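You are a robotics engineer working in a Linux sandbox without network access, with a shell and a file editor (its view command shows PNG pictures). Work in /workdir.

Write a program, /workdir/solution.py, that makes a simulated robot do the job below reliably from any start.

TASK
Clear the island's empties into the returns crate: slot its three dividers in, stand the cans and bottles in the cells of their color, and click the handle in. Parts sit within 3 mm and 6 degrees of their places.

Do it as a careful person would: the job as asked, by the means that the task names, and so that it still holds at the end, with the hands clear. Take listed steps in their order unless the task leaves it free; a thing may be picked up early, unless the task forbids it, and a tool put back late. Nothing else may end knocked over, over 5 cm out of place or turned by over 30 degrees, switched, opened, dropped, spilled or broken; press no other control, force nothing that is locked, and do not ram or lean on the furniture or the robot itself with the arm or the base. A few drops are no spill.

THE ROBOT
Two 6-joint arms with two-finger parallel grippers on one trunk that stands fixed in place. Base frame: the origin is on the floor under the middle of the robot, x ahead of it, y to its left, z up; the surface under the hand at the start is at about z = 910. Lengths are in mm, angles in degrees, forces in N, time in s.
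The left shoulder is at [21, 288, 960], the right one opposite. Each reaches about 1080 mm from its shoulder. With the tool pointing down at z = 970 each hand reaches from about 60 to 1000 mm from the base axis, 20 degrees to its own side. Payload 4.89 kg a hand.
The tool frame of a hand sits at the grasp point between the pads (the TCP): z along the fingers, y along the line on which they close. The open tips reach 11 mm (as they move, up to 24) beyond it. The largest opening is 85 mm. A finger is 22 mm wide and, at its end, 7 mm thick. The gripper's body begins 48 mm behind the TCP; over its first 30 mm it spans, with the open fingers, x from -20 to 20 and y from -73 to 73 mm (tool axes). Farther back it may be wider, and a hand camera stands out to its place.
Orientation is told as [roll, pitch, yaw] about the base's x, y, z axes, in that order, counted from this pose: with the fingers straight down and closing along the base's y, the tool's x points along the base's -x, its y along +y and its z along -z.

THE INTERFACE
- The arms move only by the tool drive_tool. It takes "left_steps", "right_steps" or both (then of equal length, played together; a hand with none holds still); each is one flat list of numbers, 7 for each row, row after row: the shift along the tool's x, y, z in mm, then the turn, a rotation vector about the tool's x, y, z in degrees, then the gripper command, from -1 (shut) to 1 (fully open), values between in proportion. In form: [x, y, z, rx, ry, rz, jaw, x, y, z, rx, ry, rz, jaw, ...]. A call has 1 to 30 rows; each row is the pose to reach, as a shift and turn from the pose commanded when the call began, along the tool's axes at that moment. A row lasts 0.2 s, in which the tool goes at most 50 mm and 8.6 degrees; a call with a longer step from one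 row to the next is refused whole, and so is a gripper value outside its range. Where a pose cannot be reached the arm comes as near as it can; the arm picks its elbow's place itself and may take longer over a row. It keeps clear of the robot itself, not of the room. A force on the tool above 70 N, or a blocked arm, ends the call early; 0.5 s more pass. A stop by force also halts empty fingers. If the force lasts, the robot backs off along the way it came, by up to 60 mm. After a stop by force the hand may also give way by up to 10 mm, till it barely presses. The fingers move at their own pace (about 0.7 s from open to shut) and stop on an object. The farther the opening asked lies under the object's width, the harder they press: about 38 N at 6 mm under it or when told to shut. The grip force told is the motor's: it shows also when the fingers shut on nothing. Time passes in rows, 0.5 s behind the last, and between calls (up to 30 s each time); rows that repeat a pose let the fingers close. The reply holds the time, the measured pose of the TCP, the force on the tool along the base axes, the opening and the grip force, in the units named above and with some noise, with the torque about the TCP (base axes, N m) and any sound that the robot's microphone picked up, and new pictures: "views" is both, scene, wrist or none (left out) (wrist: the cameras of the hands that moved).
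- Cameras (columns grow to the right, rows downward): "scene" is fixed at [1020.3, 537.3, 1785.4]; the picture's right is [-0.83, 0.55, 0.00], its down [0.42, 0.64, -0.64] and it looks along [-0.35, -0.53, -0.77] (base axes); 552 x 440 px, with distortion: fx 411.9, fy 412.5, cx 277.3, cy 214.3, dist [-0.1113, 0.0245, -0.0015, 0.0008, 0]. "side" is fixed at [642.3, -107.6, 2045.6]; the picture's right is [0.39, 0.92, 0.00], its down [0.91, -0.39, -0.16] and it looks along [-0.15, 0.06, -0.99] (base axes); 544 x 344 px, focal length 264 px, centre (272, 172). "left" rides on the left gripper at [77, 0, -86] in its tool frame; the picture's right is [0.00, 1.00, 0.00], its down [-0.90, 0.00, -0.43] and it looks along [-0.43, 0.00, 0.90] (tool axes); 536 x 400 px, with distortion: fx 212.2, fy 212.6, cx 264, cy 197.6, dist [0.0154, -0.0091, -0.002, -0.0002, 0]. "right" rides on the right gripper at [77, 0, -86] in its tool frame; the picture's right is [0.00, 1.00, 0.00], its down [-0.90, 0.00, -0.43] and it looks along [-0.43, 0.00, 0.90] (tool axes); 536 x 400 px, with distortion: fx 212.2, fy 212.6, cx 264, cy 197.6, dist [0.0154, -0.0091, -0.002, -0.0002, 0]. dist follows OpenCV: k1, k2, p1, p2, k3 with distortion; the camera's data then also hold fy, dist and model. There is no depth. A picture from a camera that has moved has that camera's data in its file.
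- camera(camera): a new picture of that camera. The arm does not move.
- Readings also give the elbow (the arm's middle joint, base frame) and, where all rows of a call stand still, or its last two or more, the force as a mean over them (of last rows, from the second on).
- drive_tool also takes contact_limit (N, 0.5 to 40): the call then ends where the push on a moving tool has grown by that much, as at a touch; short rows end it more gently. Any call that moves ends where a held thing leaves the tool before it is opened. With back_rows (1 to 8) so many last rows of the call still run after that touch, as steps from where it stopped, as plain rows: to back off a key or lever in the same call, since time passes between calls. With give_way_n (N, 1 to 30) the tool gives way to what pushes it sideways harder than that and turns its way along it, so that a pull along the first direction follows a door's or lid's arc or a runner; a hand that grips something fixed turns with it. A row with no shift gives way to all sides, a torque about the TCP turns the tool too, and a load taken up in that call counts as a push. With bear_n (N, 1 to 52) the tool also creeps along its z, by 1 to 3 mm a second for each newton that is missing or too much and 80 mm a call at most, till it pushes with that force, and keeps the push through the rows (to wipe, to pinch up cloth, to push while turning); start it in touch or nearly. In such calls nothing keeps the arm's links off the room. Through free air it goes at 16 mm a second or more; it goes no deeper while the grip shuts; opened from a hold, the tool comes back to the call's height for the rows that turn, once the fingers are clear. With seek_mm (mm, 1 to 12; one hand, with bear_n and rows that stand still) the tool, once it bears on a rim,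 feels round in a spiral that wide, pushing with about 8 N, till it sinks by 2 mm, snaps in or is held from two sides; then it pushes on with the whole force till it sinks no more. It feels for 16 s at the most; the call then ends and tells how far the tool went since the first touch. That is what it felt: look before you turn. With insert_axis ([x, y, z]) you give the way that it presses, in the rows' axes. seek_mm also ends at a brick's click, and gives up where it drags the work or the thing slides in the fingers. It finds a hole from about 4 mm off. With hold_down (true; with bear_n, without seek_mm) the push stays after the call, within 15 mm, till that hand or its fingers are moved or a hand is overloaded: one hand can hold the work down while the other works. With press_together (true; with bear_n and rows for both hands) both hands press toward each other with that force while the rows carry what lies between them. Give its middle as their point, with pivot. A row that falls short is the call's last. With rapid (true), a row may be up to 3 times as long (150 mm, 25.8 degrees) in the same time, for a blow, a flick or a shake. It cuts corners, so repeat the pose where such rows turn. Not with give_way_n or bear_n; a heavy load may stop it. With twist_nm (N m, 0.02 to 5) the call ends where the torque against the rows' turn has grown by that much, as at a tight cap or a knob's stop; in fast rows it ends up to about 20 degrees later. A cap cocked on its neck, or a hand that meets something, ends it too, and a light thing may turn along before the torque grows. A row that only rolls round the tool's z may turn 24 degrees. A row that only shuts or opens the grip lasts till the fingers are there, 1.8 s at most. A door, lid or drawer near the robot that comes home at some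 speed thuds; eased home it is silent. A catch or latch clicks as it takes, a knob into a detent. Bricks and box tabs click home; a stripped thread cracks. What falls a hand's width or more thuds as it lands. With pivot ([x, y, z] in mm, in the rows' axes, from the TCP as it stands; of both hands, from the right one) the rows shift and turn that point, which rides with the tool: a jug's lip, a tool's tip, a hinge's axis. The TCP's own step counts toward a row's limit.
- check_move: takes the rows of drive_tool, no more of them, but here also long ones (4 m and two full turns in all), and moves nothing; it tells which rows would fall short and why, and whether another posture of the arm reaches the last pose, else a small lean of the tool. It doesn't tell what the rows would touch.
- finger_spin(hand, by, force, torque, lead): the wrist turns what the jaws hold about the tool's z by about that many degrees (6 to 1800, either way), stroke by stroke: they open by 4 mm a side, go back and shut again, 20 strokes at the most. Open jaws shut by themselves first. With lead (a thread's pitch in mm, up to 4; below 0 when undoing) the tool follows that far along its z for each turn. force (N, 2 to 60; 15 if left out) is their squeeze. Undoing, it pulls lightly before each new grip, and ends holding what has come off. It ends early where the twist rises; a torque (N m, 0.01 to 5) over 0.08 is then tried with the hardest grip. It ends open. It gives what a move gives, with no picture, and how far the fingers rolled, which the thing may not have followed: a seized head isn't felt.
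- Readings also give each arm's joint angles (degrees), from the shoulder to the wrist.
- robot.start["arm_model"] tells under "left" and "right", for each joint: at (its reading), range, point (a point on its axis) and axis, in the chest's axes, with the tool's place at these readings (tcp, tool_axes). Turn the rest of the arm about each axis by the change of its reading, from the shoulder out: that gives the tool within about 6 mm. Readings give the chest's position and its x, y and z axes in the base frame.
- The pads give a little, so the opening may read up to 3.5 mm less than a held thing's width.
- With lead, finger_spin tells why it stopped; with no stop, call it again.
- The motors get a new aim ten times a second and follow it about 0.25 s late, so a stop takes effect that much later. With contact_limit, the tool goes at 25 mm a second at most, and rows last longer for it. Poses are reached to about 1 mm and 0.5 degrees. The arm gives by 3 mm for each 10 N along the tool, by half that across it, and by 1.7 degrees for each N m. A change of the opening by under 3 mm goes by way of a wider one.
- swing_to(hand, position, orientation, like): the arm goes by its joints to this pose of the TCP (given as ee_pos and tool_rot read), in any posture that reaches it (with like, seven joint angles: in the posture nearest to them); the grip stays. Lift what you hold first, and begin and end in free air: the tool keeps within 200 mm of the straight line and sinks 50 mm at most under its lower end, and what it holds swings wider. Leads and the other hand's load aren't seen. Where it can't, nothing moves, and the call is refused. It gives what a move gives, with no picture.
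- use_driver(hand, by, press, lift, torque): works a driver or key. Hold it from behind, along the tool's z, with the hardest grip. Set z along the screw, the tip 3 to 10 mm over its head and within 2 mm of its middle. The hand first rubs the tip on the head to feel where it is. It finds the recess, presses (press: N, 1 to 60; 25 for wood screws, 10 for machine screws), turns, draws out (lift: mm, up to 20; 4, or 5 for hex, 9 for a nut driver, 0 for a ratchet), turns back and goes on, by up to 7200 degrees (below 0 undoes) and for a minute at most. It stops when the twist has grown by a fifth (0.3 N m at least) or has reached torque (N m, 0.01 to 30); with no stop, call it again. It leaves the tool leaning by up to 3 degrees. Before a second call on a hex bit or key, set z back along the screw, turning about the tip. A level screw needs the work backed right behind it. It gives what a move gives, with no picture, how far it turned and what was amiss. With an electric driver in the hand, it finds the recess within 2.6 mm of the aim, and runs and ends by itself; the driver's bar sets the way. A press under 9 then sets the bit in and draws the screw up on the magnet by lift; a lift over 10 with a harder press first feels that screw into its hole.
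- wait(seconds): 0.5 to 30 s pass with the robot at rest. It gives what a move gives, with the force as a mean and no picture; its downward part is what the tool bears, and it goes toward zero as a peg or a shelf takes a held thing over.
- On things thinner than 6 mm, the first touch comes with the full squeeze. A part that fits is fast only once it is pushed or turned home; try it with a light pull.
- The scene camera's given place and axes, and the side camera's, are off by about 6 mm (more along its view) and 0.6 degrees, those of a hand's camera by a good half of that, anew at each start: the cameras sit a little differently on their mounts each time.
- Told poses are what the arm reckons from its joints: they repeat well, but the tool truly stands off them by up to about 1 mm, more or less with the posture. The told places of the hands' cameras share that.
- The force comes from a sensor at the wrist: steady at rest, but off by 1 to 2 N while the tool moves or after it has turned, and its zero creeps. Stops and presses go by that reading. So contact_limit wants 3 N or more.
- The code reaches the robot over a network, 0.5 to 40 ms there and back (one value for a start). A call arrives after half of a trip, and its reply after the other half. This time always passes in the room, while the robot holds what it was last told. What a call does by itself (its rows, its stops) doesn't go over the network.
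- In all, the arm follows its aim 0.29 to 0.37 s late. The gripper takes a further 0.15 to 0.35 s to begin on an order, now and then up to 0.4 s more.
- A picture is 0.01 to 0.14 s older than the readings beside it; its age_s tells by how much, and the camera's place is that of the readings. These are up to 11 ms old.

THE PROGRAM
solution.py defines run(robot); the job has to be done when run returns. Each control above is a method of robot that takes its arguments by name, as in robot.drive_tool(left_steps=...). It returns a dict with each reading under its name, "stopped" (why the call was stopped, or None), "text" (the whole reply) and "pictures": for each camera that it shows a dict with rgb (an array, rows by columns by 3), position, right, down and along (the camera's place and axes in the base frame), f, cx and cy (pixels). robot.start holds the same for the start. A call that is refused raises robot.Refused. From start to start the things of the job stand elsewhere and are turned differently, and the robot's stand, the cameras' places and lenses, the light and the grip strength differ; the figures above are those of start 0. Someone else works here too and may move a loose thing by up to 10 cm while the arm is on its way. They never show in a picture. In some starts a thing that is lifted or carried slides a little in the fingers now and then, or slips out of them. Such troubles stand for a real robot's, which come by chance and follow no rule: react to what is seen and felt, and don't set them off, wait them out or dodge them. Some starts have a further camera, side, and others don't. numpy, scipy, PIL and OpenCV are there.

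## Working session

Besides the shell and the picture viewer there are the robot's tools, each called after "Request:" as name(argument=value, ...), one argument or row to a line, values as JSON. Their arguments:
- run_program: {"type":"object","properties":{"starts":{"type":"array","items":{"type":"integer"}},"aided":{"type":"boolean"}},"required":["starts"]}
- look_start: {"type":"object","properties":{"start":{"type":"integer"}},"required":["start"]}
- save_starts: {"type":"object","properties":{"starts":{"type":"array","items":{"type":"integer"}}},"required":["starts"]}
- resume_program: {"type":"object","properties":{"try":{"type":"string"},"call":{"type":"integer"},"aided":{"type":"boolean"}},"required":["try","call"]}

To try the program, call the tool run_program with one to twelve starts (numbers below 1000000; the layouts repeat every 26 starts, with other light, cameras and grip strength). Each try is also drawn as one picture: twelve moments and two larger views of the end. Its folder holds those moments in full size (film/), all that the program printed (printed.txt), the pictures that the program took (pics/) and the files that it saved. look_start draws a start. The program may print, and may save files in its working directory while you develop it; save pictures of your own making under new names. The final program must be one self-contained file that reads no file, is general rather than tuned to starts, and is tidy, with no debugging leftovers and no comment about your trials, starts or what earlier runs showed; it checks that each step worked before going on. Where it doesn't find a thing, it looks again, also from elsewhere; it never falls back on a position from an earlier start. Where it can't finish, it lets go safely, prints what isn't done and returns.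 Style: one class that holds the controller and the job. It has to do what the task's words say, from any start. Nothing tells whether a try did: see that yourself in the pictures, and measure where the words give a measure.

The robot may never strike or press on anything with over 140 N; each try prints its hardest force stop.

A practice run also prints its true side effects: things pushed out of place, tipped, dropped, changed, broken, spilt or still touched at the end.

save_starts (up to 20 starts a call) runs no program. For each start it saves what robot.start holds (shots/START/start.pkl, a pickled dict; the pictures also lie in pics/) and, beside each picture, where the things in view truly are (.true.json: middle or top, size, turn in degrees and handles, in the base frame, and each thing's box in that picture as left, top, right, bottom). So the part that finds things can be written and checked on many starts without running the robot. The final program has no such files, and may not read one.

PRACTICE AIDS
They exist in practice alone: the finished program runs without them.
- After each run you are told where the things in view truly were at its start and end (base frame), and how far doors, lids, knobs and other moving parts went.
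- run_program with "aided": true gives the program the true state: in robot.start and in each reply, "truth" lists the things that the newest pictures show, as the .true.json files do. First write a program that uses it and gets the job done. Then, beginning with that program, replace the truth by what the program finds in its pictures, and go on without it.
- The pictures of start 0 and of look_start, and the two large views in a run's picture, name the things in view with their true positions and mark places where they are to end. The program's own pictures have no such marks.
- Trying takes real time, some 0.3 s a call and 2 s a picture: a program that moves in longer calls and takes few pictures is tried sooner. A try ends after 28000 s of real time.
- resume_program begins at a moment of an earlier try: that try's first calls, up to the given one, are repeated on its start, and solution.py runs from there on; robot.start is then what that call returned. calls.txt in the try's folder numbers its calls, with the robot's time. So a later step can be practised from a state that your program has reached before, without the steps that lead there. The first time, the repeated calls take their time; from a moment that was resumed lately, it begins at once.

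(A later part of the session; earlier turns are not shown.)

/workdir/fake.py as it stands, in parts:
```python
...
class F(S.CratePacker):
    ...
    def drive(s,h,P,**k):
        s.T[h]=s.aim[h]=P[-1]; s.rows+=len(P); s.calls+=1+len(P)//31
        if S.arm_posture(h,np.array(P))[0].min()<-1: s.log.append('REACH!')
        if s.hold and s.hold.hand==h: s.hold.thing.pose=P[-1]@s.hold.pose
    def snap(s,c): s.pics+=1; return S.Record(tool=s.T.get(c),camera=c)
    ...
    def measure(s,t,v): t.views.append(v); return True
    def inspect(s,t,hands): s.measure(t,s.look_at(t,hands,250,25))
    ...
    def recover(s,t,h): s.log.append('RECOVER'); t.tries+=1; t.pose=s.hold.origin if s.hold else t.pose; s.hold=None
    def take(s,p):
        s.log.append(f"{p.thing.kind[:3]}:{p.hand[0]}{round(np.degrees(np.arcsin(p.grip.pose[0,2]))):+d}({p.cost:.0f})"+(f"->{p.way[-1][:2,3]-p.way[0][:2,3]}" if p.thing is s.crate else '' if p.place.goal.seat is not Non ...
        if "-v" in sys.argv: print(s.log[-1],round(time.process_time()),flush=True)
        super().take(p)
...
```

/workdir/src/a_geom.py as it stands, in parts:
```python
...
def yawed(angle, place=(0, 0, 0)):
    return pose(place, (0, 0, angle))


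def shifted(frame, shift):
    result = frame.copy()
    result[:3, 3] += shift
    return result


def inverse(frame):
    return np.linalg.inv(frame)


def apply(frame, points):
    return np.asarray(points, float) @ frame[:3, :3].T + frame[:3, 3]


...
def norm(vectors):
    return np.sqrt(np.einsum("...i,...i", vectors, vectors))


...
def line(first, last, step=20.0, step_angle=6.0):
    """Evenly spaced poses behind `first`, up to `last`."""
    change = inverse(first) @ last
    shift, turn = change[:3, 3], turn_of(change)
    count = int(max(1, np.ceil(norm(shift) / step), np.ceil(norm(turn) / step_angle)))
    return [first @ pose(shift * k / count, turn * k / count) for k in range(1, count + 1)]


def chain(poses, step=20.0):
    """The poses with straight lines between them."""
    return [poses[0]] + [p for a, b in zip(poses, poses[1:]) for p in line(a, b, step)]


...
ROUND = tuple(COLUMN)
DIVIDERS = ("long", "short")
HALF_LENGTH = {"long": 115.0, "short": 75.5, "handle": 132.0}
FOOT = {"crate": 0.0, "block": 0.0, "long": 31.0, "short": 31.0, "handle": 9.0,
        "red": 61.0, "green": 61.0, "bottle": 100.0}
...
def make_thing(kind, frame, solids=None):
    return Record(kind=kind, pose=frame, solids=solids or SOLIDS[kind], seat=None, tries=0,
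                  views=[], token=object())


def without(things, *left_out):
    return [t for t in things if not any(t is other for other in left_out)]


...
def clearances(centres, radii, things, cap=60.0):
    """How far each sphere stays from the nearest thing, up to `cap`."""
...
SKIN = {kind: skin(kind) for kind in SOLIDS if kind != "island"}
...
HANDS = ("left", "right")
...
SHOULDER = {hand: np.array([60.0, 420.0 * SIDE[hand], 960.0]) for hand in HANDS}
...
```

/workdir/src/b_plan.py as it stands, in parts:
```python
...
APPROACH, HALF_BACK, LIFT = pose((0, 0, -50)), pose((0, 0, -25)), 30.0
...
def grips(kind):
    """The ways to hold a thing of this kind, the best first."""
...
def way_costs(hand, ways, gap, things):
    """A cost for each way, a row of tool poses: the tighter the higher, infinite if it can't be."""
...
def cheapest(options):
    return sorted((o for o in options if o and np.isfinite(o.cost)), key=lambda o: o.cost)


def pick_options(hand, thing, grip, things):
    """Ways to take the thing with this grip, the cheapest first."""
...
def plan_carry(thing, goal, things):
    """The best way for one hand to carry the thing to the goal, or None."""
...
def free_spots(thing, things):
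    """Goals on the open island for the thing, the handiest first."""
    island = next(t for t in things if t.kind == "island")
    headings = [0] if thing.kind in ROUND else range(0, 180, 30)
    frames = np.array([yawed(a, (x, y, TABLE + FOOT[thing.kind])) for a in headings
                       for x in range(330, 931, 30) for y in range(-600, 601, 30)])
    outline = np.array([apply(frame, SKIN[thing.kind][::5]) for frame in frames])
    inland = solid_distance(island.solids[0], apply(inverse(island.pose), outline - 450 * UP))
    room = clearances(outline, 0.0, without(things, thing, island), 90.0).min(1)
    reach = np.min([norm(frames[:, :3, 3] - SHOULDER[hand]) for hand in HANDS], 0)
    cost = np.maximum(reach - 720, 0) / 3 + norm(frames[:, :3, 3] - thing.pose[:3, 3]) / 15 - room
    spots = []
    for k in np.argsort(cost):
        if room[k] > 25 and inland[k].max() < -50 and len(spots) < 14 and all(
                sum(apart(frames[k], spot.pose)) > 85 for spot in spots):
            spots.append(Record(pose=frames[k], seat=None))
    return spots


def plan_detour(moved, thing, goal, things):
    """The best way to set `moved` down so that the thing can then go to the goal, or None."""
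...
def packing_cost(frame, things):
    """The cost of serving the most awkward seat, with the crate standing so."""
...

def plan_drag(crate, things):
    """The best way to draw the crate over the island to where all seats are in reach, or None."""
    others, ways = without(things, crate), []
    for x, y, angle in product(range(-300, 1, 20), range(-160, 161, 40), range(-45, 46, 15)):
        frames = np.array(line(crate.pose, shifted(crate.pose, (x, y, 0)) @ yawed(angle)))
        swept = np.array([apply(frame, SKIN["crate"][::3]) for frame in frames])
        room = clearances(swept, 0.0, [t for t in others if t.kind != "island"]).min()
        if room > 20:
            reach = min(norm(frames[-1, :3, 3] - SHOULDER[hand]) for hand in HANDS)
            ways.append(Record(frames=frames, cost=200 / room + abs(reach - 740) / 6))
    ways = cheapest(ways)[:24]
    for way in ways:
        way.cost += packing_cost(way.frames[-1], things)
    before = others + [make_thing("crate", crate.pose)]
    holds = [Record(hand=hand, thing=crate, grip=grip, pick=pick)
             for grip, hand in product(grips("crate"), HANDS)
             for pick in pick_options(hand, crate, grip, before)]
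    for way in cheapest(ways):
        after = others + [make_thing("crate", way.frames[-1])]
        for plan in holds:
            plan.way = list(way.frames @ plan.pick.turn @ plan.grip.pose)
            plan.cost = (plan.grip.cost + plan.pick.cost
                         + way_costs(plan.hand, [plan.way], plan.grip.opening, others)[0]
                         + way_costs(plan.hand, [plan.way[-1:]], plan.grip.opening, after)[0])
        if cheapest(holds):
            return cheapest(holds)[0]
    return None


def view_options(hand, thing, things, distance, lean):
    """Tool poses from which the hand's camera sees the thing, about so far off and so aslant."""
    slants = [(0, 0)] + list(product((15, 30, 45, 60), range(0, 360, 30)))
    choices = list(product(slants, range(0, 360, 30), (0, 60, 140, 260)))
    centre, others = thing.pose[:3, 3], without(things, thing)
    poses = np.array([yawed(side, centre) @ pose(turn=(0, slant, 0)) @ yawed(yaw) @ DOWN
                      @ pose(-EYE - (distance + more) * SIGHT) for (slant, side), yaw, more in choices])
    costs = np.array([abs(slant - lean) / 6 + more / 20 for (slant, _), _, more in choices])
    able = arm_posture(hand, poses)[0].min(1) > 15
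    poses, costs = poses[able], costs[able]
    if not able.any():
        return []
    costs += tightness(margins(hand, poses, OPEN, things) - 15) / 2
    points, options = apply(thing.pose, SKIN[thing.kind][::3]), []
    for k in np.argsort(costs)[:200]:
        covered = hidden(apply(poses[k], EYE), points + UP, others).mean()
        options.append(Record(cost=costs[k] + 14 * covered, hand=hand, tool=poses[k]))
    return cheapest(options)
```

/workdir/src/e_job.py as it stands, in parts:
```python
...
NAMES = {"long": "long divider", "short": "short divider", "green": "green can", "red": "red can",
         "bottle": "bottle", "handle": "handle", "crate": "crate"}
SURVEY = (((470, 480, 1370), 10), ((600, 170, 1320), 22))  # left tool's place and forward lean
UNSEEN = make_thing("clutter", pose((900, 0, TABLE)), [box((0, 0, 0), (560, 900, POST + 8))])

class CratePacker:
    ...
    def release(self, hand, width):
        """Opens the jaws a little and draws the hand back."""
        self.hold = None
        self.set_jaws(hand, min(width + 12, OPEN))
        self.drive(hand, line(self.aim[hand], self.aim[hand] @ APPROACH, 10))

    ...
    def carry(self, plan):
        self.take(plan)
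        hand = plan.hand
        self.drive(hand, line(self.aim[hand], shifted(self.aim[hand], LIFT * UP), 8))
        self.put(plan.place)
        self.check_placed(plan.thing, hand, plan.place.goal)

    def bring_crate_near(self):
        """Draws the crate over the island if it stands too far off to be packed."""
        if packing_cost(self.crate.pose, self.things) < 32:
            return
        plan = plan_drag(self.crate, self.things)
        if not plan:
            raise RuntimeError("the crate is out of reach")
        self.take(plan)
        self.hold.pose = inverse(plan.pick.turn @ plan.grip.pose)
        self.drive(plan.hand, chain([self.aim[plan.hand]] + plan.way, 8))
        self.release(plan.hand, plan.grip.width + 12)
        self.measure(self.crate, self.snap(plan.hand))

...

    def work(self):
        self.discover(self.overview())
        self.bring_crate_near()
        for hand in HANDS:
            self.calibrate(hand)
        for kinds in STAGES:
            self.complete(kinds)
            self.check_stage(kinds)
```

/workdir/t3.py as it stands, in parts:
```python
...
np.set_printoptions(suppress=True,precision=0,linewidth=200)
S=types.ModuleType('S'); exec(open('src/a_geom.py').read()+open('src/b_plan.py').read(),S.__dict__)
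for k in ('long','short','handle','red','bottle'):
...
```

```bash
cd /workdir && python - <<'EOF'
s=open('src/b_plan.py').read()
def rep(a,b):
    global s
    assert s.count(a)==1,(s.count(a),a)
    s=s.replace(a,b)
a=s.index('def plan_drag'); b=s.index('def view_options')
s=s[:a]+'''def in_lane(lane, things):
    """The things that are in the way of a crate that goes through these poses."""
    swept = np.array([apply(frame, SKIN["crate"][::3]) for frame in lane])
    return [t for t in things if t.kind not in ("crate", "island")
            and clearances(swept, 0.0, [t]).min() < 28]


def plan_lane(crate, things):
    """Poses along which to draw the crate over the island to where all seats are in reach."""
    lanes = []
    for x, y, angle in product(range(-360, 1, 30), range(-160, 161, 40), range(-40, 41, 20)):
        frames = line(crate.pose, shifted(crate.pose, (x, y, 0)) @ yawed(angle), 40, 10)
        blocking = in_lane(frames, things)
        if all(t.kind in LOOSE for t in blocking):
            reach = np.mean([norm(frames[-1][:3, 3] - SHOULDER[hand]) for hand in HANDS])
            lanes.append(Record(frames=frames, cost=5 * len(blocking) + abs(reach - 780) / 5))
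    lanes = cheapest(lanes)[:20]
    for lane in lanes:
        lane.cost += packing_cost(lane.frames[-1], things)
    return next((lane.frames for lane in cheapest(lanes)), None)


def plan_drag(crate, lane, things):
    """The best way to hold the crate by a wall and draw it along the lane, or None."""
    plans, others = [], without(things, crate)
    before, after = (others + [make_thing("crate", frame)] for frame in (crate.pose, lane[-1]))
    for grip, hand in product(grips("crate"), HANDS):
        for pick in pick_options(hand, crate, grip, before):
            way = [frame @ pick.turn @ grip.pose for frame in lane]
            cost = way_costs(hand, [way], grip.opening, others)[0] + grip.cost + pick.cost
            cost += way_costs(hand, [[way[-1], way[-1] @ APPROACH]], grip.opening, after)[0]
            plans.append(Record(cost=cost, hand=hand, thing=crate, grip=grip, pick=pick, way=way))
    return next(iter(cheapest(plans)), None)


'''+s[b:]
rep("for spot in spots):","for spot in spots + [thing]):")
open('src/b_plan.py','w').write(s)
s=open('src/a_geom.py').read()
rep('DIVIDERS = ("long", "short")\n','DIVIDERS = ("long", "short")\nLOOSE = (*ROUND, "handle")                # what can be set down anywhere\n')
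open('src/a_geom.py','w').write(s)
s=open('src/e_job.py').read()
a=s.index('    def bring_crate_near'); b=s.index('    def work')
s=s[:a]+'''    def attempt(self, plan):
        """Carries the plan's thing, or first has a close look at it; recovers from trouble."""
        plan.thing.tries += 1
        try:
            if plan.thing.views:
                self.carry(plan)
            else:
                self.inspect(plan.thing, [plan.hand])
        except RuntimeError as trouble:
            print(f"Trying again: {trouble}.")
            self.recover(plan.thing, plan.hand)

    # ---- the steps in their order

    def waiting(self, kinds):
        """The things of these kinds that aren't seated and haven't been given up."""
        return [t for kind in kinds for t in self.things
                if t.kind == kind and t.seat is None and t.tries < MOST_TRIES]

    def open_goals(self, kind):
        filled = [t.seat for t in self.things if t.kind == kind]
        return [Record(pose=self.crate.pose @ seat, seat=number)
                for number, seat in enumerate(seats(kind)) if number not in filled]

    def bring_crate_near(self):
        """Draws the crate over the island if it stands too far off to be packed."""
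        lane = packing_cost(self.crate.pose, self.things) > 32 and plan_lane(self.crate, self.things)
        if not lane:
            return
        reserved = self.things + [make_thing("crate", frame) for frame in lane]
        while blocking := in_lane(lane, self.waiting(LOOSE)):
            plans = cheapest(plan_carry(thing, spot, self.things)
                             for thing in blocking for spot in free_spots(thing, reserved)[:4])
            if not plans:
                raise RuntimeError("there is no room to draw the crate nearer")
            self.attempt(plans[0])
        plan = plan_drag(self.crate, lane, self.things)
        if not plan or in_lane(lane, self.things):
            raise RuntimeError("the crate is out of reach")
        self.take(plan)
        self.hold.pose = inverse(plan.pick.turn @ plan.grip.pose)
        self.drive(plan.hand, chain([self.aim[plan.hand]] + plan.way, 8))
        self.release(plan.hand, plan.grip.width + 12)
        self.measure(self.crate, self.snap(plan.hand))

    def next_plan(self, waiting):
        """The next carry: straight to a seat, else by way of a free spot, else clearing the way.

        Of two seats the more awkward one is served first, while there is room for a slanted hand.
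        """
        stuck = []
        for kind in dict.fromkeys(t.kind for t in waiting):
            alike = [t for t in waiting if t.kind == kind]
            choices = [(cheapest(plan_carry(thing, goal, self.things) for thing in alike), goal)
                       for goal in self.open_goals(kind)]
            plans, goal = max(choices, key=lambda c: c[0][0].cost if c[0] else np.inf)
            if kind in LOOSE and not (plans and plans[0].cost < 36):
                plans = cheapest(plans + [plan_detour(t, t, goal, self.things) for t in alike])
            if plans:
                return plans[0]
            stuck += [(thing, goal) for thing in alike]
        for (thing, goal), other in product(stuck, self.waiting(LOOSE)):
            if other is not thing and plan_carry(thing, goal, without(self.things, other)):
                plan = plan_detour(other, thing, goal, self.things)
                if plan:
                    return plan
        raise RuntimeError(f"there is no way to seat the {NAMES[waiting[0].kind]}")

    def complete(self, kinds):
        """Seats all things of these kinds."""
        while waiting := self.waiting(kinds):
            self.attempt(self.next_plan(waiting))

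'''+s[b:]
rep("UNSEEN =","MOST_TRIES = 16                          # looks and carries for one thing\nUNSEEN =")
open('src/e_job.py','w').write(s)
EOF
export OMP_NUM_THREADS=1 OPENBLAS_NUM_THREADS=1; timeout -s INT 300 python fake.py "[19]" -v 2>&1 | tail -30 | grep -v '^    '; cat src/a_geom.py src/b_plan.py src/e_job.py exp4.py > solution.py
```

```text
red:l+0(0)->[630. -90.] 10
bot:l-15(1)->[480. -30.] 14
cra:l-30(24)->[-254.  -25.] 14
left [array([ 771.,  213., 1152.,  120.,    0.,    0.]), array([ 756.,  158., 1152., -150.,    0.,    0.]), array([ 763.,  158., 1153.,  -30.,    7.,  -13.])]
right [array([ 719.,   96., 1130.,  -30.,   26.,  -15.]), array([ 697.,  147., 1135.,  180.,   -8.,   13.]), array([ 684.,  157., 1130.,   90.,  -26.,  -15.])]
lon:l-20(55) 19
sho:r-20(59) 25
sho:r-20(10) 27
gre:l-15(3) 30
gre:l+0(3) 32
red:l+15(8) 36
red:l+15(12) 38
bot:l-15(2) 41
bot:l+0(1) 42
han:r-40(35)->[ 630. -120.] 46
han:l-20(13) 47
19 red:l+0(0)->[630. -90.] bot:l-15(1)->[480. -30.] cra:l-30(24)->[-254.  -25.] lon:l-20(55) sho:r-20(59) sho:r-20(10) gre:l-15(3) gre:l+0(3) red:l+15(8) red:l+15(12) bot:l-15(2) bot:l+0(1) han:r-40(35)->[ 630. -120.] han:l-20(13) sim 499s cpu 47s
```

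Request:
run_program(
  starts=[0,2,8,9,10,13,14,15,42,19,22,23],
  aided=true,
)

```text
start 0: the program ran to its end; ended at 626 s after 274 calls; force stops 0; side effects: none; picture: runs/008_start0/film.png
truly, at the start (base frame, mm): returns crate middle [690.0, 106.0, 1018.0], turned 102.0 degrees; long divider middle [653.0, -218.0, 949.0], turned 90.0 degrees; short divider middle [723.0, -218.0, 949.0], turned 90.0 degrees; short divider middle [688.0, -218.0, 949.0], turned 90.0 degrees; soda can middle [980.0, -23.0, 971.0], turned 147.0 degrees; soda can middle [795.0, 376.0, 971.0], turned -28.0 degrees; soda can middle [541.0, -110.0, 971.0], turned -143.0 degrees; soda can middle [663.0, 414.0, 971.0], turned 107.0 degrees; empty water bottle middle [332.0, -117.0, 1010.0], turned -22.0 degrees; empty water bottle middle [553.0, -232.0, 1010.0], turned -110.0 degrees; handle bar middle [755.0, -219.0, 927.0], turned 90.0 degrees; bottle cap middle [553.0, -232.0, 1108.0], turned -110.0 degrees; bottle cap middle [332.0, -117.0, 1108.0], turned -22.0 degrees; apple middle [511.0, 91.0, 944.0], turned 120.0 degrees; chip bag middle [505.0, 275.0, 945.0]; slotted block middle [699.0, -218.0, 922.0], turned 90.0 degrees
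truly, at the end (base frame, mm): returns crate middle [690.0, 105.0, 1018.0], turned 102.0 degrees; long divider middle [690.0, 105.0, 950.0], turned -78.0 degrees; short divider middle [681.0, 144.0, 950.0], turned 12.0 degrees; short divider middle [698.0, 66.0, 950.0], turned 12.0 degrees; soda can middle [668.0, 19.0, 980.0], turned -79.0 degrees; soda can middle [746.0, 36.0, 980.0], turned -78.0 degrees; soda can middle [653.0, 96.0, 980.0], turned 81.0 degrees; soda can middle [729.0, 114.0, 980.0], turned -123.0 degrees; empty water bottle middle [713.0, 190.0, 1019.0], turned 103.0 degrees; empty water bottle middle [636.0, 174.0, 1019.0], turned 27.0 degrees; handle bar middle [690.0, 105.0, 1116.0], turned 102.0 degrees; bottle cap middle [636.0, 174.0, 1117.0], turned 27.0 degrees
truly, parts that move: tongs arm turns from 0 (shut) to 8 (open) degrees: -0 at the start, -0 to -0 on the way, -0 at the end

start 2: the program ran to its end; ended at 9 s after 7 calls; force stops 0; side effects: none; picture: runs/008_start2/film.png
truly, at the start (base frame, mm): returns crate middle [633.0, 205.0, 1018.0], turned 94.0 degrees; long divider middle [592.0, -175.0, 949.0], turned 102.0 degrees; short divider middle [660.0, -161.0, 949.0], turned 102.0 degrees; short divider middle [626.0, -168.0, 949.0], turned 102.0 degrees; soda can middle [813.0, 160.0, 971.0], turned -148.0 degrees; soda can middle [925.0, 192.0, 971.0], turned -90.0 degrees; soda can middle [550.0, 17.0, 971.0], turned -12.0 degrees; soda can middle [700.0, 545.0, 971.0], turned -53.0 degrees; empty water bottle middle [259.0, 132.0, 1010.0], turned 131.0 degrees; empty water bottle middle [386.0, -51.0, 1010.0], turned 121.0 degrees; handle bar middle [822.0, -69.0, 919.0],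 turned 57.0 degrees; bottle cap middle [386.0, -51.0, 1108.0], turned 121.0 degrees; bottle cap middle [259.0, 132.0, 1108.0], turned 131.0 degrees; apple middle [461.0, 191.0, 944.0], turned 120.0 degrees; chip bag middle [455.0, 375.0, 945.0]; slotted block middle [637.0, -166.0, 922.0], turned 102.0 degrees
truly, at the end (base frame, mm): returns crate middle [633.0, 205.0, 1018.0], turned 94.0 degrees; long divider middle [592.0, -175.0, 949.0], turned 102.0 degrees; short divider middle [660.0, -161.0, 949.0], turned 102.0 degrees; short divider middle [626.0, -168.0, 949.0], turned 102.0 degrees; soda can middle [813.0, 160.0, 971.0], turned -148.0 degrees; soda can middle [925.0, 192.0, 971.0], turned -90.0 degrees; soda can middle [550.0, 17.0, 971.0], turned -12.0 degrees; soda can middle [700.0, 545.0, 971.0], turned -53.0 degrees; empty water bottle middle [259.0, 132.0, 1010.0], turned 131.0 degrees; empty water bottle middle [386.0, -51.0, 1010.0], turned 121.0 degrees; handle bar middle [822.0, -69.0, 919.0], turned 57.0 degrees; bottle cap middle [259.0, 132.0, 1108.0], turned 131.0 degrees; bottle cap middle [386.0, -51.0, 1108.0], turned 121.0 degrees; chip bag middle [455.0, 375.0, 945.0]

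start 8: the program ran to its end; ended at 580 s after 258 calls; force stops 0; side effects: crate handle is still touched; picture: runs/008_start8/film.png
truly, at the start (base frame, mm): returns crate middle [748.0, 80.0, 1018.0], turned 90.0 degrees; long divider middle [754.0, -267.0, 949.0], turned 96.0 degrees; short divider middle [824.0, -259.0, 949.0], turned 96.0 degrees; short divider middle [789.0, -263.0, 949.0], turned 96.0 degrees; soda can middle [670.0, 288.0, 971.0], turned 75.0 degrees; soda can middle [908.0, 184.0, 971.0], turned -16.0 degrees; soda can middle [636.0, -115.0, 971.0], turned -102.0 degrees; soda can middle [807.0, 421.0, 971.0], turned 177.0 degrees; empty water bottle middle [633.0, -252.0, 1010.0], turned -87.0 degrees; empty water bottle middle [451.0, -105.0, 1010.0], turned 48.0 degrees; handle bar middle [989.0, -15.0, 919.0], turned -172.0 degrees; bottle cap middle [451.0, -105.0, 1108.0], turned 48.0 degrees; chip bag middle [555.0, 275.0, 945.0]; apple middle [561.0, 91.0, 944.0], turned 120.0 degrees; bottle cap middle [633.0, -252.0, 1108.0], turned -87.0 degrees
truly, at the end (base frame, mm): returns crate middle [748.0, 80.0, 1018.0], turned 90.0 degrees; long divider middle [748.0, 80.0, 950.0], turned 90.0 degrees; short divider middle [749.0, 119.0, 950.0], turned -180.0 degrees; short divider middle [748.0, 41.0, 950.0], turned -180.0 degrees; soda can middle [788.0, 1.0, 980.0], turned 90.0 degrees; soda can middle [709.0, 1.0, 980.0], turned -15.0 degrees; soda can middle [709.0, 80.0, 980.0], turned -15.0 degrees; soda can middle [787.0, 81.0, 980.0], turned 149.0 degrees; empty water bottle middle [709.0, 160.0, 1019.0], turned 30.0 degrees; empty water bottle middle [787.0, 159.0, 1019.0], turned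 119.0 degrees; handle bar middle [747.0, -210.0, 955.0], turned -150.0 degrees; slotted block middle [800.0, -262.0, 922.0], turned 96.0 degrees; apple middle [561.0, 91.0, 944.0], turned 120.0 degrees; bottle cap middle [709.0, 160.0, 1117.0], turned 30.0 degrees; bottle cap middle [787.0, 159.0, 1117.0], turned 119.0 degrees
truly, parts that move: tongs arm turns from 0 (shut) to 8 (open) degrees: -0 at the start, -0 to -0 on the way, -0 at the end

start 9: the program ran to its end; ended at 252 s after 112 calls; force stops 0; side effects: crate is still touched; crate short0 is still touched; picture: runs/008_start9/film.png
truly, at the start (base frame, mm): returns crate middle [797.0, 28.0, 1018.0], turned 69.0 degrees; long divider middle [645.0, -305.0, 949.0], turned 115.0 degrees; short divider middle [708.0, -276.0, 949.0], turned 115.0 degrees; short divider middle [676.0, -290.0, 949.0], turned 115.0 degrees; soda can middle [954.0, 233.0, 971.0], turned -16.0 degrees; soda can middle [846.0, 420.0, 971.0], turned 157.0 degrees; soda can middle [463.0, -158.0, 971.0], turned 79.0 degrees; soda can middle [675.0, 237.0, 971.0], turned -82.0 degrees; empty water bottle middle [427.0, 17.0, 1010.0], turned -25.0 degrees; empty water bottle middle [586.0, -75.0, 1010.0], turned -131.0 degrees; handle bar middle [894.0, -345.0, 919.0], turned 112.0 degrees; bottle cap middle [427.0, 17.0, 1108.0], turned -25.0 degrees; bottle cap middle [586.0, -75.0, 1108.0], turned -131.0 degrees; chip bag middle [555.0, 225.0, 945.0]; apple middle [561.0, 41.0, 944.0], turned 120.0 degrees; slotted block middle [687.0, -286.0, 922.0], turned 115.0 degrees
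truly, at the end (base frame, mm): returns crate middle [893.0, 210.0, 1018.0], turned 72.0 degrees; long divider middle [892.0, 209.0, 950.0], turned -108.0 degrees; short divider middle [837.0, 94.0, 1000.0], turned 162.0 degrees; short divider middle [904.0, 247.0, 950.0], turned 162.0 degrees; soda can middle [999.0, 340.0, 971.0], turned -18.0 degrees; soda can middle [846.0, 420.0, 971.0], turned 157.0 degrees; soda can middle [463.0, -158.0, 971.0], turned 79.0 degrees; soda can middle [675.0, 237.0, 971.0], turned -82.0 degrees; empty water bottle middle [427.0, 17.0, 1010.0], turned -25.0 degrees; empty water bottle middle [586.0, -75.0, 1010.0], turned -131.0 degrees; handle bar middle [894.0, -345.0, 919.0], turned 112.0 degrees; apple middle [561.0, 41.0, 944.0], turned 120.0 degrees; chip bag middle [555.0, 225.0, 945.0]; bottle cap middle [586.0, -75.0, 1108.0], turned -131.0 degrees; bottle cap middle [427.0, 17.0, 1108.0], turned -25.0 degrees; slotted block middle [687.0, -285.0, 922.0], turned 115.0 degrees
truly, parts that move: tongs arm turns from 0 (shut) to 8 (open) degrees: -0 at the start, -0 to -0 on the way, -0 at the end

start 10: the program ran to its end; ended at 9 s after 7 calls; force stops 0; side effects: none; picture: runs/008_start10/film.png
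truly, at the start (base frame, mm): returns crate middle [769.0, 212.0, 1018.0], turned 170.0 degrees; long divider middle [596.0, -100.0, 949.0], turned 76.0 degrees; short divider middle [665.0, -116.0, 949.0], turned 76.0 degrees; short divider middle [630.0, -108.0, 949.0], turned 76.0 degrees; soda can middle [920.0, -72.0, 971.0], turned -67.0 degrees; soda can middle [770.0, 399.0, 971.0], turned -140.0 degrees; soda can middle [448.0, -127.0, 971.0], turned -126.0 degrees; soda can middle [468.0, 549.0, 971.0], turned -4.0 degrees; empty water bottle middle [303.0, 131.0, 1010.0], turned -95.0 degrees; empty water bottle middle [562.0, 118.0, 1010.0], turned -179.0 degrees; handle bar middle [696.0, -124.0, 927.0], turned 76.0 degrees; bottle cap middle [562.0, 118.0, 1108.0], turned -179.0 degrees; bottle cap middle [303.0, 131.0, 1108.0], turned -95.0 degrees; apple middle [461.0, 191.0, 944.0], turned 120.0 degrees; chip bag middle [455.0, 375.0, 945.0]; slotted block middle [642.0, -111.0, 922.0], turned 76.0 degrees
truly, at the end (base frame, mm): returns crate middle [769.0, 212.0, 1018.0], turned 170.0 degrees; long divider middle [596.0, -100.0, 949.0], turned 76.0 degrees; short divider middle [665.0, -116.0, 949.0], turned 76.0 degrees; short divider middle [630.0, -108.0, 949.0], turned 76.0 degrees; soda can middle [920.0, -72.0, 971.0], turned -67.0 degrees; soda can middle [770.0, 399.0, 971.0], turned -140.0 degrees; soda can middle [448.0, -127.0, 971.0], turned -126.0 degrees; soda can middle [468.0, 549.0, 971.0], turned -4.0 degrees; empty water bottle middle [303.0, 131.0, 1010.0], turned -95.0 degrees; empty water bottle middle [562.0, 118.0, 1010.0], turned -179.0 degrees; handle bar middle [696.0, -124.0, 927.0], turned 76.0 degrees;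 bottle cap middle [303.0, 131.0, 1108.0], turned -95.0 degrees; bottle cap middle [562.0, 118.0, 1108.0], turned -179.0 degrees; chip bag middle [455.0, 375.0, 945.0]

start 13: the program ran to its end; ended at 8 s after 7 calls; force stops 0; side effects: none; picture: runs/008_start13/film.png
truly, at the start (base frame, mm): returns crate middle [630.0, 236.0, 1018.0], turned 96.0 degrees; long divider middle [568.0, -70.0, 949.0], turned 85.0 degrees; short divider middle [638.0, -77.0, 949.0], turned 85.0 degrees; short divider middle [603.0, -73.0, 949.0], turned 85.0 degrees; soda can middle [854.0, 274.0, 971.0], turned 74.0 degrees; soda can middle [906.0, 415.0, 971.0], turned -4.0 degrees; soda can middle [265.0, 275.0, 971.0], turned 17.0 degrees; soda can middle [678.0, 496.0, 971.0], turned -66.0 degrees; empty water bottle middle [316.0, 153.0, 1010.0], turned 153.0 degrees; empty water bottle middle [462.0, -66.0, 1010.0], turned -14.0 degrees; handle bar middle [811.0, -60.0, 919.0], turned -100.0 degrees; bottle cap middle [462.0, -66.0, 1108.0], turned -14.0 degrees; bottle cap middle [316.0, 153.0, 1108.0], turned 153.0 degrees; apple middle [461.0, 241.0, 944.0], turned 120.0 degrees; chip bag middle [455.0, 425.0, 945.0]; slotted block middle [614.0, -75.0, 922.0], turned 85.0 degrees
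truly, at the end (base frame, mm): returns crate middle [630.0, 236.0, 1018.0], turned 96.0 degrees; long divider middle [568.0, -70.0, 949.0], turned 85.0 degrees; short divider middle [638.0, -77.0, 949.0], turned 85.0 degrees; short divider middle [603.0, -73.0, 949.0], turned 85.0 degrees; soda can middle [854.0, 274.0, 971.0], turned 74.0 degrees; soda can middle [906.0, 415.0, 971.0], turned -4.0 degrees; soda can middle [265.0, 275.0, 971.0], turned 17.0 degrees; soda can middle [678.0, 496.0, 971.0], turned -66.0 degrees; empty water bottle middle [316.0, 153.0, 1010.0], turned 153.0 degrees; empty water bottle middle [462.0, -66.0, 1010.0], turned -14.0 degrees; handle bar middle [811.0, -60.0, 919.0], turned -100.0 degrees; bottle cap middle [316.0, 153.0, 1108.0], turned 153.0 degrees; bottle cap middle [462.0, -66.0, 1108.0], turned -14.0 degrees; chip bag middle [455.0, 425.0, 945.0]

start 14: the program ran to its end; ended at 617 s after 269 calls; force stops 0; side effects: none; picture: runs/008_start14/film.png
truly, at the start (base frame, mm): returns crate middle [748.0, 180.0, 1018.0], turned 90.0 degrees; long divider middle [691.0, -117.0, 949.0], turned 92.0 degrees; short divider middle [761.0, -114.0, 949.0], turned 92.0 degrees; short divider middle [726.0, -116.0, 949.0], turned 92.0 degrees; soda can middle [996.0, 106.0, 971.0], turned -32.0 degrees; soda can middle [750.0, 378.0, 971.0], turned 101.0 degrees; soda can middle [386.0, 61.0, 971.0], turned -115.0 degrees; soda can middle [789.0, 485.0, 971.0], turned -180.0 degrees; empty water bottle middle [585.0, -41.0, 1010.0], turned 51.0 degrees; empty water bottle middle [925.0, 230.0, 1010.0], turned -156.0 degrees; handle bar middle [793.0, -113.0, 927.0], turned 92.0 degrees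; bottle cap middle [585.0, -41.0, 1108.0], turned 51.0 degrees; apple middle [561.0, 191.0, 944.0], turned 120.0 degrees; chip bag middle [555.0, 375.0, 945.0]; slotted block middle [737.0, -115.0, 922.0], turned 92.0 degrees; bottle cap middle [925.0, 230.0, 1108.0], turned -156.0 degrees
truly, at the end (base frame, mm): returns crate middle [748.0, 180.0, 1018.0], turned 90.0 degrees; long divider middle [748.0, 180.0, 950.0], turned 90.0 degrees; short divider middle [748.0, 220.0, 950.0], turned 0.0 degrees; short divider middle [747.0, 141.0, 950.0], turned 0.0 degrees; soda can middle [709.0, 102.0, 980.0], turned -105.0 degrees; soda can middle [788.0, 102.0, 980.0], turned 120.0 degrees; soda can middle [788.0, 180.0, 980.0], turned 135.0 degrees; soda can middle [710.0, 180.0, 980.0], turned -45.0 degrees; empty water bottle middle [790.0, 258.0, 1019.0], turned 120.0 degrees; empty water bottle middle [709.0, 259.0, 1019.0], turned -59.0 degrees; handle bar middle [748.0, 180.0, 1116.0], turned 90.0 degrees
truly, parts that move: tongs arm turns from 0 (shut) to 8 (open) degrees: -0 at the start, -0 to -0 on the way, -0 at the end

start 15: the program ran to its end; ended at 10 s after 7 calls; force stops 0; side effects: none; picture: runs/008_start15/film.png
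truly, at the start (base frame, mm): returns crate middle [639.0, 211.0, 1018.0], turned 85.0 degrees; long divider middle [581.0, -64.0, 949.0], turned 118.0 degrees; short divider middle [642.0, -31.0, 949.0], turned 118.0 degrees; short divider middle [612.0, -47.0, 949.0], turned 118.0 degrees; soda can middle [841.0, 279.0, 971.0], turned -46.0 degrees; soda can middle [658.0, 494.0, 971.0], turned -95.0 degrees; soda can middle [455.0, 117.0, 971.0], turned 163.0 degrees; soda can middle [633.0, 639.0, 971.0], turned -180.0 degrees; empty water bottle middle [243.0, 243.0, 1010.0], turned 7.0 degrees; empty water bottle middle [823.0, 108.0, 1010.0], turned 81.0 degrees; handle bar middle [924.0, -2.0, 919.0], turned -94.0 degrees; chip bag middle [455.0, 425.0, 945.0]; apple middle [461.0, 241.0, 944.0], turned 120.0 degrees; bottle cap middle [823.0, 108.0, 1108.0], turned 81.0 degrees; slotted block middle [622.0, -42.0, 922.0], turned 118.0 degrees; bottle cap middle [243.0, 243.0, 1108.0], turned 7.0 degrees
truly, at the end (base frame, mm): returns crate middle [639.0, 211.0, 1018.0], turned 85.0 degrees; long divider middle [581.0, -64.0, 949.0], turned 118.0 degrees; short divider middle [642.0, -31.0, 949.0], turned 118.0 degrees; short divider middle [612.0, -47.0, 949.0], turned 118.0 degrees; soda can middle [841.0, 279.0, 971.0], turned -46.0 degrees; soda can middle [658.0, 494.0, 971.0], turned -95.0 degrees; soda can middle [455.0, 117.0, 971.0], turned 163.0 degrees; soda can middle [633.0, 639.0, 971.0], turned -180.0 degrees; empty water bottle middle [243.0, 243.0, 1010.0], turned 7.0 degrees; empty water bottle middle [823.0, 108.0, 1010.0], turned 81.0 degrees; handle bar middle [924.0, -2.0, 919.0], turned -94.0 degrees; bottle cap middle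 [243.0, 243.0, 1108.0], turned 7.0 degrees; chip bag middle [455.0, 425.0, 945.0]

start 42: the program ran to its end; ended at 572 s after 257 calls; force stops 0; side effects: crate handle is still touched; picture: runs/008_start42/film.png
truly, at the start (base frame, mm): returns crate middle [721.0, 63.0, 1018.0], turned 83.0 degrees; long divider middle [696.0, -201.0, 949.0], turned 81.0 degrees; short divider middle [765.0, -212.0, 949.0], turned 81.0 degrees; short divider middle [730.0, -206.0, 949.0], turned 81.0 degrees; soda can middle [888.0, 268.0, 971.0], turned 67.0 degrees; soda can middle [763.0, 409.0, 971.0], turned -33.0 degrees; soda can middle [445.0, -127.0, 971.0], turned -116.0 degrees; soda can middle [688.0, 526.0, 971.0], turned 178.0 degrees; empty water bottle middle [310.0, 103.0, 1010.0], turned -124.0 degrees; empty water bottle middle [539.0, -30.0, 1010.0], turned -172.0 degrees; handle bar middle [936.0, -102.0, 919.0], turned -63.0 degrees; bottle cap middle [310.0, 103.0, 1108.0], turned -124.0 degrees; bottle cap middle [539.0, -30.0, 1108.0], turned -172.0 degrees; chip bag middle [505.0, 275.0, 945.0]; apple middle [511.0, 91.0, 944.0], turned 120.0 degrees
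truly, at the end (base frame, mm): returns crate middle [721.0, 63.0, 1018.0], turned 83.0 degrees; long divider middle [721.0, 63.0, 950.0], turned 83.0 degrees; short divider middle [725.0, 102.0, 950.0], turned 173.0 degrees; short divider middle [716.0, 23.0, 950.0], turned 173.0 degrees; soda can middle [752.0, -20.0, 980.0], turned -8.0 degrees; soda can middle [673.0, -10.0, 980.0], turned -67.0 degrees; soda can middle [761.0, 57.0, 980.0], turned 9.0 degrees; soda can middle [682.0, 69.0, 980.0], turned 98.0 degrees; empty water bottle middle [772.0, 135.0, 1019.0], turned 113.0 degrees; empty water bottle middle [692.0, 146.0, 1019.0], turned -142.0 degrees; handle bar middle [748.0, -212.0, 953.0], turned -150.0 degrees; slotted block middle [742.0, -208.0, 922.0], turned 81.0 degrees; bottle cap middle [772.0, 135.0, 1117.0], turned 113.0 degrees; apple middle [511.0, 91.0, 944.0], turned 120.0 degrees; bottle cap middle [692.0, 146.0, 1117.0], turned -142.0 degrees
truly, parts that move: tongs arm turns from 0 (shut) to 8 (open) degrees: -0 at the start, -0 to -0 on the way, -0 at the end

start 19: the program ran to its end; ended at 376 s after 165 calls; force stops 0; side effects: crate short1 is still touched; picture: runs/008_start19/film.png
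truly, at the start (base frame, mm): returns crate middle [1061.0, 258.0, 1018.0], turned 137.0 degrees; long divider middle [782.0, -89.0, 949.0], turned 73.0 degrees; short divider middle [849.0, -110.0, 949.0], turned 73.0 degrees; short divider middle [816.0, -100.0, 949.0], turned 73.0 degrees; soda can middle [759.0, 404.0, 971.0], turned 83.0 degrees; soda can middle [733.0, 283.0, 971.0], turned -73.0 degrees; soda can middle [592.0, 79.0, 971.0], turned 58.0 degrees; soda can middle [851.0, 513.0, 971.0], turned 128.0 degrees; empty water bottle middle [742.0, 88.0, 1010.0], turned 149.0 degrees; empty water bottle middle [399.0, 127.0, 1010.0], turned -8.0 degrees; handle bar middle [880.0, -119.0, 927.0], turned 73.0 degrees; bottle cap middle [399.0, 127.0, 1108.0], turned -8.0 degrees; apple middle [611.0, 242.0, 944.0], turned 120.0 degrees; chip bag middle [605.0, 425.0, 945.0]; bottle cap middle [742.0, 88.0, 1108.0], turned 149.0 degrees
truly, at the end (base frame, mm): returns crate middle [786.0, 377.0, 1018.0], turned 99.0 degrees; long divider middle [786.0, 377.0, 950.0], turned 99.0 degrees; short divider middle [779.0, 416.0, 950.0], turned 9.0 degrees; short divider middle [792.0, 250.0, 994.0], turned 9.0 degrees; soda can middle [748.0, 529.0, 971.0], turned 86.0 degrees; soda can middle [661.0, -61.0, 971.0], turned -15.0 degrees; soda can middle [592.0, 79.0, 971.0], turned 58.0 degrees; soda can middle [846.0, 545.0, 971.0], turned 134.0 degrees; empty water bottle middle [481.0, -29.0, 1010.0], turned -45.0 degrees; empty water bottle middle [399.0, 127.0, 1010.0], turned -8.0 degrees; handle bar middle [880.0, -119.0, 927.0], turned 73.0 degrees; apple middle [611.0, 242.0, 944.0], turned 120.0 degrees; chip bag middle [602.0, 428.0, 947.0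]; bottle cap middle [399.0, 127.0, 1108.0], turned -8.0 degrees; slotted block middle [827.0, -103.0, 922.0], turned 73.0 degrees; bottle cap middle [481.0, -29.0, 1108.0], turned -45.0 degrees

start 22: the program ran to its end; ended at 268 s after 125 calls; force stops 0; side effects: water bottle/cap is still touched; crate short0 is still touched; picture: runs/008_start22/film.png
truly, at the start (base frame, mm): returns crate middle [783.0, 52.0, 1018.0], turned 6.0 degrees; long divider middle [789.0, -245.0, 949.0], turned 84.0 degrees; short divider middle [858.0, -252.0, 949.0], turned 84.0 degrees; short divider middle [824.0, -249.0, 949.0], turned 84.0 degrees; soda can middle [992.0, -156.0, 971.0], turned 21.0 degrees; soda can middle [723.0, 262.0, 971.0], turned -122.0 degrees; soda can middle [681.0, -298.0, 971.0], turned -157.0 degrees; soda can middle [701.0, 431.0, 971.0], turned 51.0 degrees; empty water bottle middle [379.0, -188.0, 1010.0], turned 134.0 degrees; empty water bottle middle [622.0, -175.0, 1010.0], turned -42.0 degrees; handle bar middle [890.0, -256.0, 927.0], turned 84.0 degrees; bottle cap middle [379.0, -188.0, 1108.0], turned 134.0 degrees; bottle cap middle [622.0, -175.0, 1108.0], turned -42.0 degrees; apple middle [561.0, 42.0, 944.0], turned 120.0 degrees; chip bag middle [555.0, 225.0, 945.0]; slotted block middle [835.0, -250.0, 922.0], turned 84.0 degrees
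truly, at the end (base frame, mm): returns crate middle [784.0, 89.0, 1018.0], turned 10.0 degrees; long divider middle [785.0, 89.0, 950.0], turned -170.0 degrees; short divider middle [816.0, 93.0, 1024.0], turned 100.0 degrees; short divider middle [799.0, -80.0, 917.0], turned 49.0 degrees; soda can middle [992.0, -156.0, 971.0], turned 21.0 degrees; soda can middle [723.0, 262.0, 971.0], turned -122.0 degrees; soda can middle [681.0, -298.0, 971.0], turned -157.0 degrees; soda can middle [701.0, 431.0, 971.0], turned 51.0 degrees; empty water bottle middle [378.0, -182.0, 1010.0], turned 134.0 degrees; empty water bottle middle [622.0, -175.0, 1010.0], turned -42.0 degrees; handle bar middle [880.0, -229.0, 927.0], turned 82.0 degrees; apple middle [561.0, 42.0, 944.0], turned 120.0 degrees; slotted block middle [824.0, -220.0, 922.0], turned 82.0 degrees; bottle cap middle [622.0, -175.0, 1108.0], turned -42.0 degrees; chip bag middle [555.0, 225.0, 945.0]
truly, parts that move: cutlery drawer slides from 0 (shut) to 400 (open) mm: 0 at the start, 0 to 0 on the way, 0 at the end; tongs arm turns from 0 (shut) to 8 (open) degrees: -0 at the start, -0 to -0 on the way, -0 at the end

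start 23: the program ran to its end; ended at 246 s after 112 calls; force stops 0; side effects: crate is still touched; crate short1 is still touched; picture: runs/008_start23/film.png
truly, at the start (base frame, mm): returns crate middle [679.0, 172.0, 1018.0], turned 93.0 degrees; long divider middle [693.0, -153.0, 949.0], turned 88.0 degrees; short divider middle [763.0, -156.0, 949.0], turned 88.0 degrees; short divider middle [728.0, -155.0, 949.0], turned 88.0 degrees; soda can middle [941.0, -98.0, 971.0], turned -13.0 degrees; soda can middle [764.0, 393.0, 971.0], turned -47.0 degrees; soda can middle [381.0, -17.0, 971.0], turned 116.0 degrees; soda can middle [838.0, 140.0, 971.0], turned -23.0 degrees; empty water bottle middle [559.0, -78.0, 1010.0], turned 90.0 degrees; empty water bottle middle [554.0, -274.0, 1010.0], turned -148.0 degrees; handle bar middle [373.0, -105.0, 919.0], turned 177.0 degrees; bottle cap middle [554.0, -274.0, 1108.0], turned -148.0 degrees; bottle cap middle [559.0, -78.0, 1108.0], turned 90.0 degrees; apple middle [511.0, 142.0, 944.0], turned 120.0 degrees; chip bag middle [505.0, 325.0, 945.0]
truly, at the end (base frame, mm): returns crate middle [683.0, 410.0, 1018.0], turned 92.0 degrees; long divider middle [682.0, 410.0, 950.0], turned -88.0 degrees; short divider middle [680.0, 450.0, 950.0], turned -178.0 degrees; short divider middle [678.0, 283.0, 1004.0], turned -177.0 degrees; soda can middle [941.0, -98.0, 971.0], turned -13.0 degrees; soda can middle [795.0, 535.0, 971.0], turned -105.0 degrees; soda can middle [381.0, -17.0, 971.0], turned 116.0 degrees; soda can middle [838.0, 140.0, 971.0], turned -23.0 degrees; empty water bottle middle [559.0, -78.0, 1010.0], turned 90.0 degrees; empty water bottle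 middle [554.0, -274.0, 1010.0], turned -148.0 degrees; handle bar middle [373.0, -105.0, 919.0], turned 177.0 degrees; chip bag middle [502.0, 329.0, 947.0]; apple middle [511.0, 142.0, 944.0], turned 120.0 degrees; bottle cap middle [559.0, -78.0, 1108.0], turned 90.0 degrees; tent card middle [532.0, 668.0, 932.0], turned 35.0 degrees
truly, parts that move: tongs arm turns from 0 (shut) to 8 (open) degrees: -0 at the start, -0 to -0 on the way, -0 at the end
```

```bash
cd /workdir; for s in 23 22; do echo "== $s"; grep -v '^$' runs/008_start$s/printed.txt | grep -v '^    \|^  File' | cut -c1-230 | head -34; done; grep -v '^$' runs/008_start2/printed.txt | tail -8 | cut -c1-200
```

```text
== 23
['crate', 'long', 'short', 'short', 'red', 'red', 'green', 'green', 'bottle', 'bottle', 'handle', 'island', 'clutter', 'clutter', 'clutter']
   inspect long off [0. 0. 0.] -0.0 tilt 0  
long right tilt -10 x 1 cost 13 t 89.9 cpu 8
   near long off [0. 0. 0.] -0.0 tilt 0  
   grip 4.8 40.8 True
   hover gap 4.8 40.9 long off [-0.5 -0.3 -0. ] -0.4 tilt 0  
   done long off [ 1.  -0.1  0. ] 0.0 tilt 0  
   inspect short off [0. 0. 0.] -0.0 tilt 0  
short right tilt -10 x 43 cost 19 t 143.4 cpu 15
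   near short off [0. 0. 0.] -0.0 tilt 0  
   grip 4.8 40.7 True
   hover gap 4.8 41.1 short off [0.3 0.4 0.2] -0.1 tilt 0  
   done short off [1.  0.4 0. ] 0.0 tilt 0  
   inspect short off [0. 0. 0.] -0.0 tilt 0  
short right tilt -10 x 43 cost 9 t 195.1 cpu 18
   near short off [0. 0. 0.] -0.0 tilt 0  
   grip 4.8 41.4 True
   hover gap 4.8 40.8 short off [1.3 0.2 0.1] 0.2 tilt 1  
   crate crate off [86.7 -8.5  0. ] 0.0 tilt 0 !!!! 
   t222.6 r hover EVENT stopped in row 9 (right hand): the force on the tool changed by as much as was asked; the commanded pose now lies on the row's line, as far along as the tool got None   err [ 0.9  0.3 52.9] at [ 642.6  217.
   hover gap 4.8 40.5 short off [ 1.4  0.2 -0.6] -0.2 tilt 1  
   crate crate off [86.8 -5.6  0. ] 0.0 tilt 0 !!!! 
   t226.7 r hover EVENT None None  REACH err [ -1.2 -47.5   0.1] at [ 640.3  256.7 1051.5] F [1.2, -2.5, 0.7] gap 5.3 40.7
   t228.9 r hover EVENT stopped in row 9 (right hand): the force on the tool changed by as much as was asked; the commanded pose now lies on the row's line, as far along as the tool got None   err [ -0.7 -47.1  53.8] at [ 640.8  2
   t230.3 r hover EVENT None None  REACH err [ -3.2 -36.  -17.5] at [ 638.3  268.2 1033.9] F [-0.2, -1.4, -1.0] gap 5.3 40.8
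   hover gap 5.3 40.9 short off [0.8 0.6 0.4] -0.1 tilt 0  
   crate crate off [51.  -1.7  0. ] 0.0 tilt 0 !!!! 
   t232.0 r hover EVENT None None  REACH err [ -4.5 -86.3 -17.4] at [ 638.4  269.  1034. ] F [0.4, -2.5, 0.5] gap 5.3 40.7
   t233.3 r hover EVENT stopped in row 4 (right hand): the force on the tool changed by as much as was asked; the commanded pose now lies on the row's line, as far along as the tool got None   err [ -4.5 -85.1  54.3] at [ 638.4  2
   t234.3 r hover EVENT None None  REACH err [ -5.4 -82.1 -21.2] at [ 637.5  273.2 1030.2] F [-0.7, -3.5, 0.6] gap 5.3 40.4
   hover gap 5.3 41.1 short off [ 1.2 -0.2 -0.1] -0.1 tilt 0  
   crate crate off [5.  0.7 0. ] 0.0 tilt 0 !!!! 
   t236.0 r hover EVENT None None  REACH err [ -1.2 -84.8 -21.6] at [ 636.9  275.3 1029.8] F [-0.1, -3.3, 0.7] gap 5.3 41.5
   t237.3 r hover EVENT stopped in row 4 (right hand): the force on the tool changed by as much as was asked; the commanded pose now lies on the row's line, as far along as the tool got None   err [ -0.7 -84.4  53.5] at [ 637.4  2
== 22
['crate', 'long', 'short', 'short', 'red', 'red', 'green', 'green', 'bottle', 'bottle', 'handle', 'block', 'island', 'clutter', 'clutter']
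   inspect long off [0. 0. 0.] -0.0 tilt 0  
long right tilt -10 x 1 cost 16 t 95.1 cpu 6
   near long off [0. 0. 0.] -0.0 tilt 0  
   grip 4.8 28.0 True
   hover gap 4.8 28.2 long off [-0.2 -0.6 -5.7] -0.5 tilt 1 !!!! 
   done long off [0. 0. 0.] 0.0 tilt 0  
   inspect short off [-0.  0.  0.] -0.0 tilt 0  
short right tilt -30 x 46 cost 44 t 141.4 cpu 8
   near short off [-0.  0.  0.] -0.0 tilt 0  
   grip 4.8 28.9 True
   t160.6 r hover EVENT stopped in row 10 (right hand): the held thing left the tool; the commanded pose is now the measured one None   err [-57.4 -57.9  12.9] at [ 769.7  -47.5 1063.3] F [-0.4, -0.9, 0.1] gap 0.0 22.8
Trying again: the right hand didn't arrive: stopped in row 10 (right hand): the held thing left the tool; the commanded pose is now the measured one.
   wait None 0.0 22.5
   recover short off [  80.5   26.9 -122.6] -46.0 tilt 92 !!!! {'name': 'short divider', 'centre': [799.0, -80.0, 917.0], 'size': [151.0, 5.0, 62.0], 'yaw': 49.0, 'tilt': 92, 'foot_top_z': [910.0, 924.0]}
   inspect short off [26.8 12.9  0. ] -2.0 tilt 0 !!!! 
short right tilt -40 x 47 cost 25 t 203.5 cpu 10
   near short off [-0.  0.  0.] 0.0 tilt 0  
   grip 4.8 28.6 True
   hover gap 4.8 28.6 short off [0.1 0.4 0.1] 0.2 tilt 0  
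   crate crate off [ 4.9 36.7  0. ] 4.0 tilt 0 !!!! 
   t225.9 r hover EVENT stopped in row 7 (right hand): the arm was blocked (upper arm on something outside); the commanded pose is now the measured one None LEANT  err [ -5.  -10.7  22.7] at [ 826.1   38.7 1072.3] F [-0.2, 0.1, -0
   t229.0 r hover EVENT stopped in row 13 (right hand): the force on the tool changed by as much as was asked; the commanded pose now lies on the row's line, as far along as the tool got None LEANT  err [-3.9 -6.  63.5] at [ 827.2
   t231.0 r hover EVENT stopped in row 3 (right hand): the arm was blocked (upper arm on something outside); the commanded pose is now the measured one None LEANT  err [-7.  -7.1 10.3] at [ 824.1   42.3 1059.9] F [-0.3, 0.0, -0.3]
   t231.8 r hover EVENT None None LEANT  err [ 0.  -0.1  0.2] at [ 824.1   42.2 1060.1] F [-0.3, 0.0, -0.5] gap 4.8 29.4
   hover gap 4.8 29.4 short off [-0.2  0.4  1.5] 0.6 tilt 3 !!!! 
   t233.7 r hover EVENT stopped in row 3 (right hand): the arm was blocked (upper arm on something outside); the commanded pose is now the measured one None LEANT  err [-9.  -5.6 25.7] at [ 821.9   45.  1075.3] F [-0.1, -0.4, -0.4
   t237.9 r hover EVENT stopped in row 18 (right hand): the force on the tool changed by as much as was asked; the commanded pose now lies on the row's line, as far along as the tool got None LEANT  err [-4.8 -2.2 49.9] at [ 826.1
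   t240.0 r hover EVENT stopped in row 4 (right hand): the arm was blocked (upper arm on something outside); the commanded pose is now the measured one None LEANT  err [-7.8 -3.7  0.8] at [ 823.1   46.9 1050.4] F [0.2, -0.1, -0.2]
   t240.8 r hover EVENT None None LEANT  err [ 0.  -0.1  0. ] at [ 823.1   46.8 1050.4] F [-0.1, 0.1, -0.4] gap 4.8 28.5
   hover gap 4.8 28.5 short off [0.5 0.5 1.1] 0.1 tilt 2  
   t242.7 r hover EVENT stopped in row 3 (right hand): the arm was blocked (upper arm on something outside); the commanded pose is now the measured one None LEANT  err [-8.7 -1.1 21.9] at [ 822.6   47.2 1071.5] F [0.1, -0.2, -0.4]
   t246.7 r hover EVENT stopped in row 17 (right hand): the force on the tool changed by as much as was asked; the commanded pose now lies on the row's line, as far along as the tool got None LEANT  err [-5.2  0.4 50.1] at [ 826.1
   t248.7 r hover EVENT stopped in row 4 (right hand): the arm was blocked (upper arm on something outside); the commanded pose is now the measured one None LEANT  err [-7.2 -0.9 -0.2] at [ 824.1   47.4 1049.4] F [-0.5, 0.1, 0.0] 
                  ~~~~~~~~~~~~~^^
  File "solution.py", line 774, in overview
    self.move(hand, pose((x, y * SIDE[hand], z), (0, -lean, 0)) @ DOWN)
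    ~~~~~~~~~^^^^^^^^^^^^^^^^^^^^^^^^^^^^^^^^^^^^^^^^^^^^^^^^^^^^^^^^^^
  File "solution.py", line 724, in move
    raise RuntimeError(f"the {hand} hand didn't arrive: {stopped or 'it fell short'}")
RuntimeError: the left hand didn't arrive: stopped in row 5 (left hand): the arm was blocked (upper arm on something outside); the commanded pose is now the measured one
END t 8.6 
```

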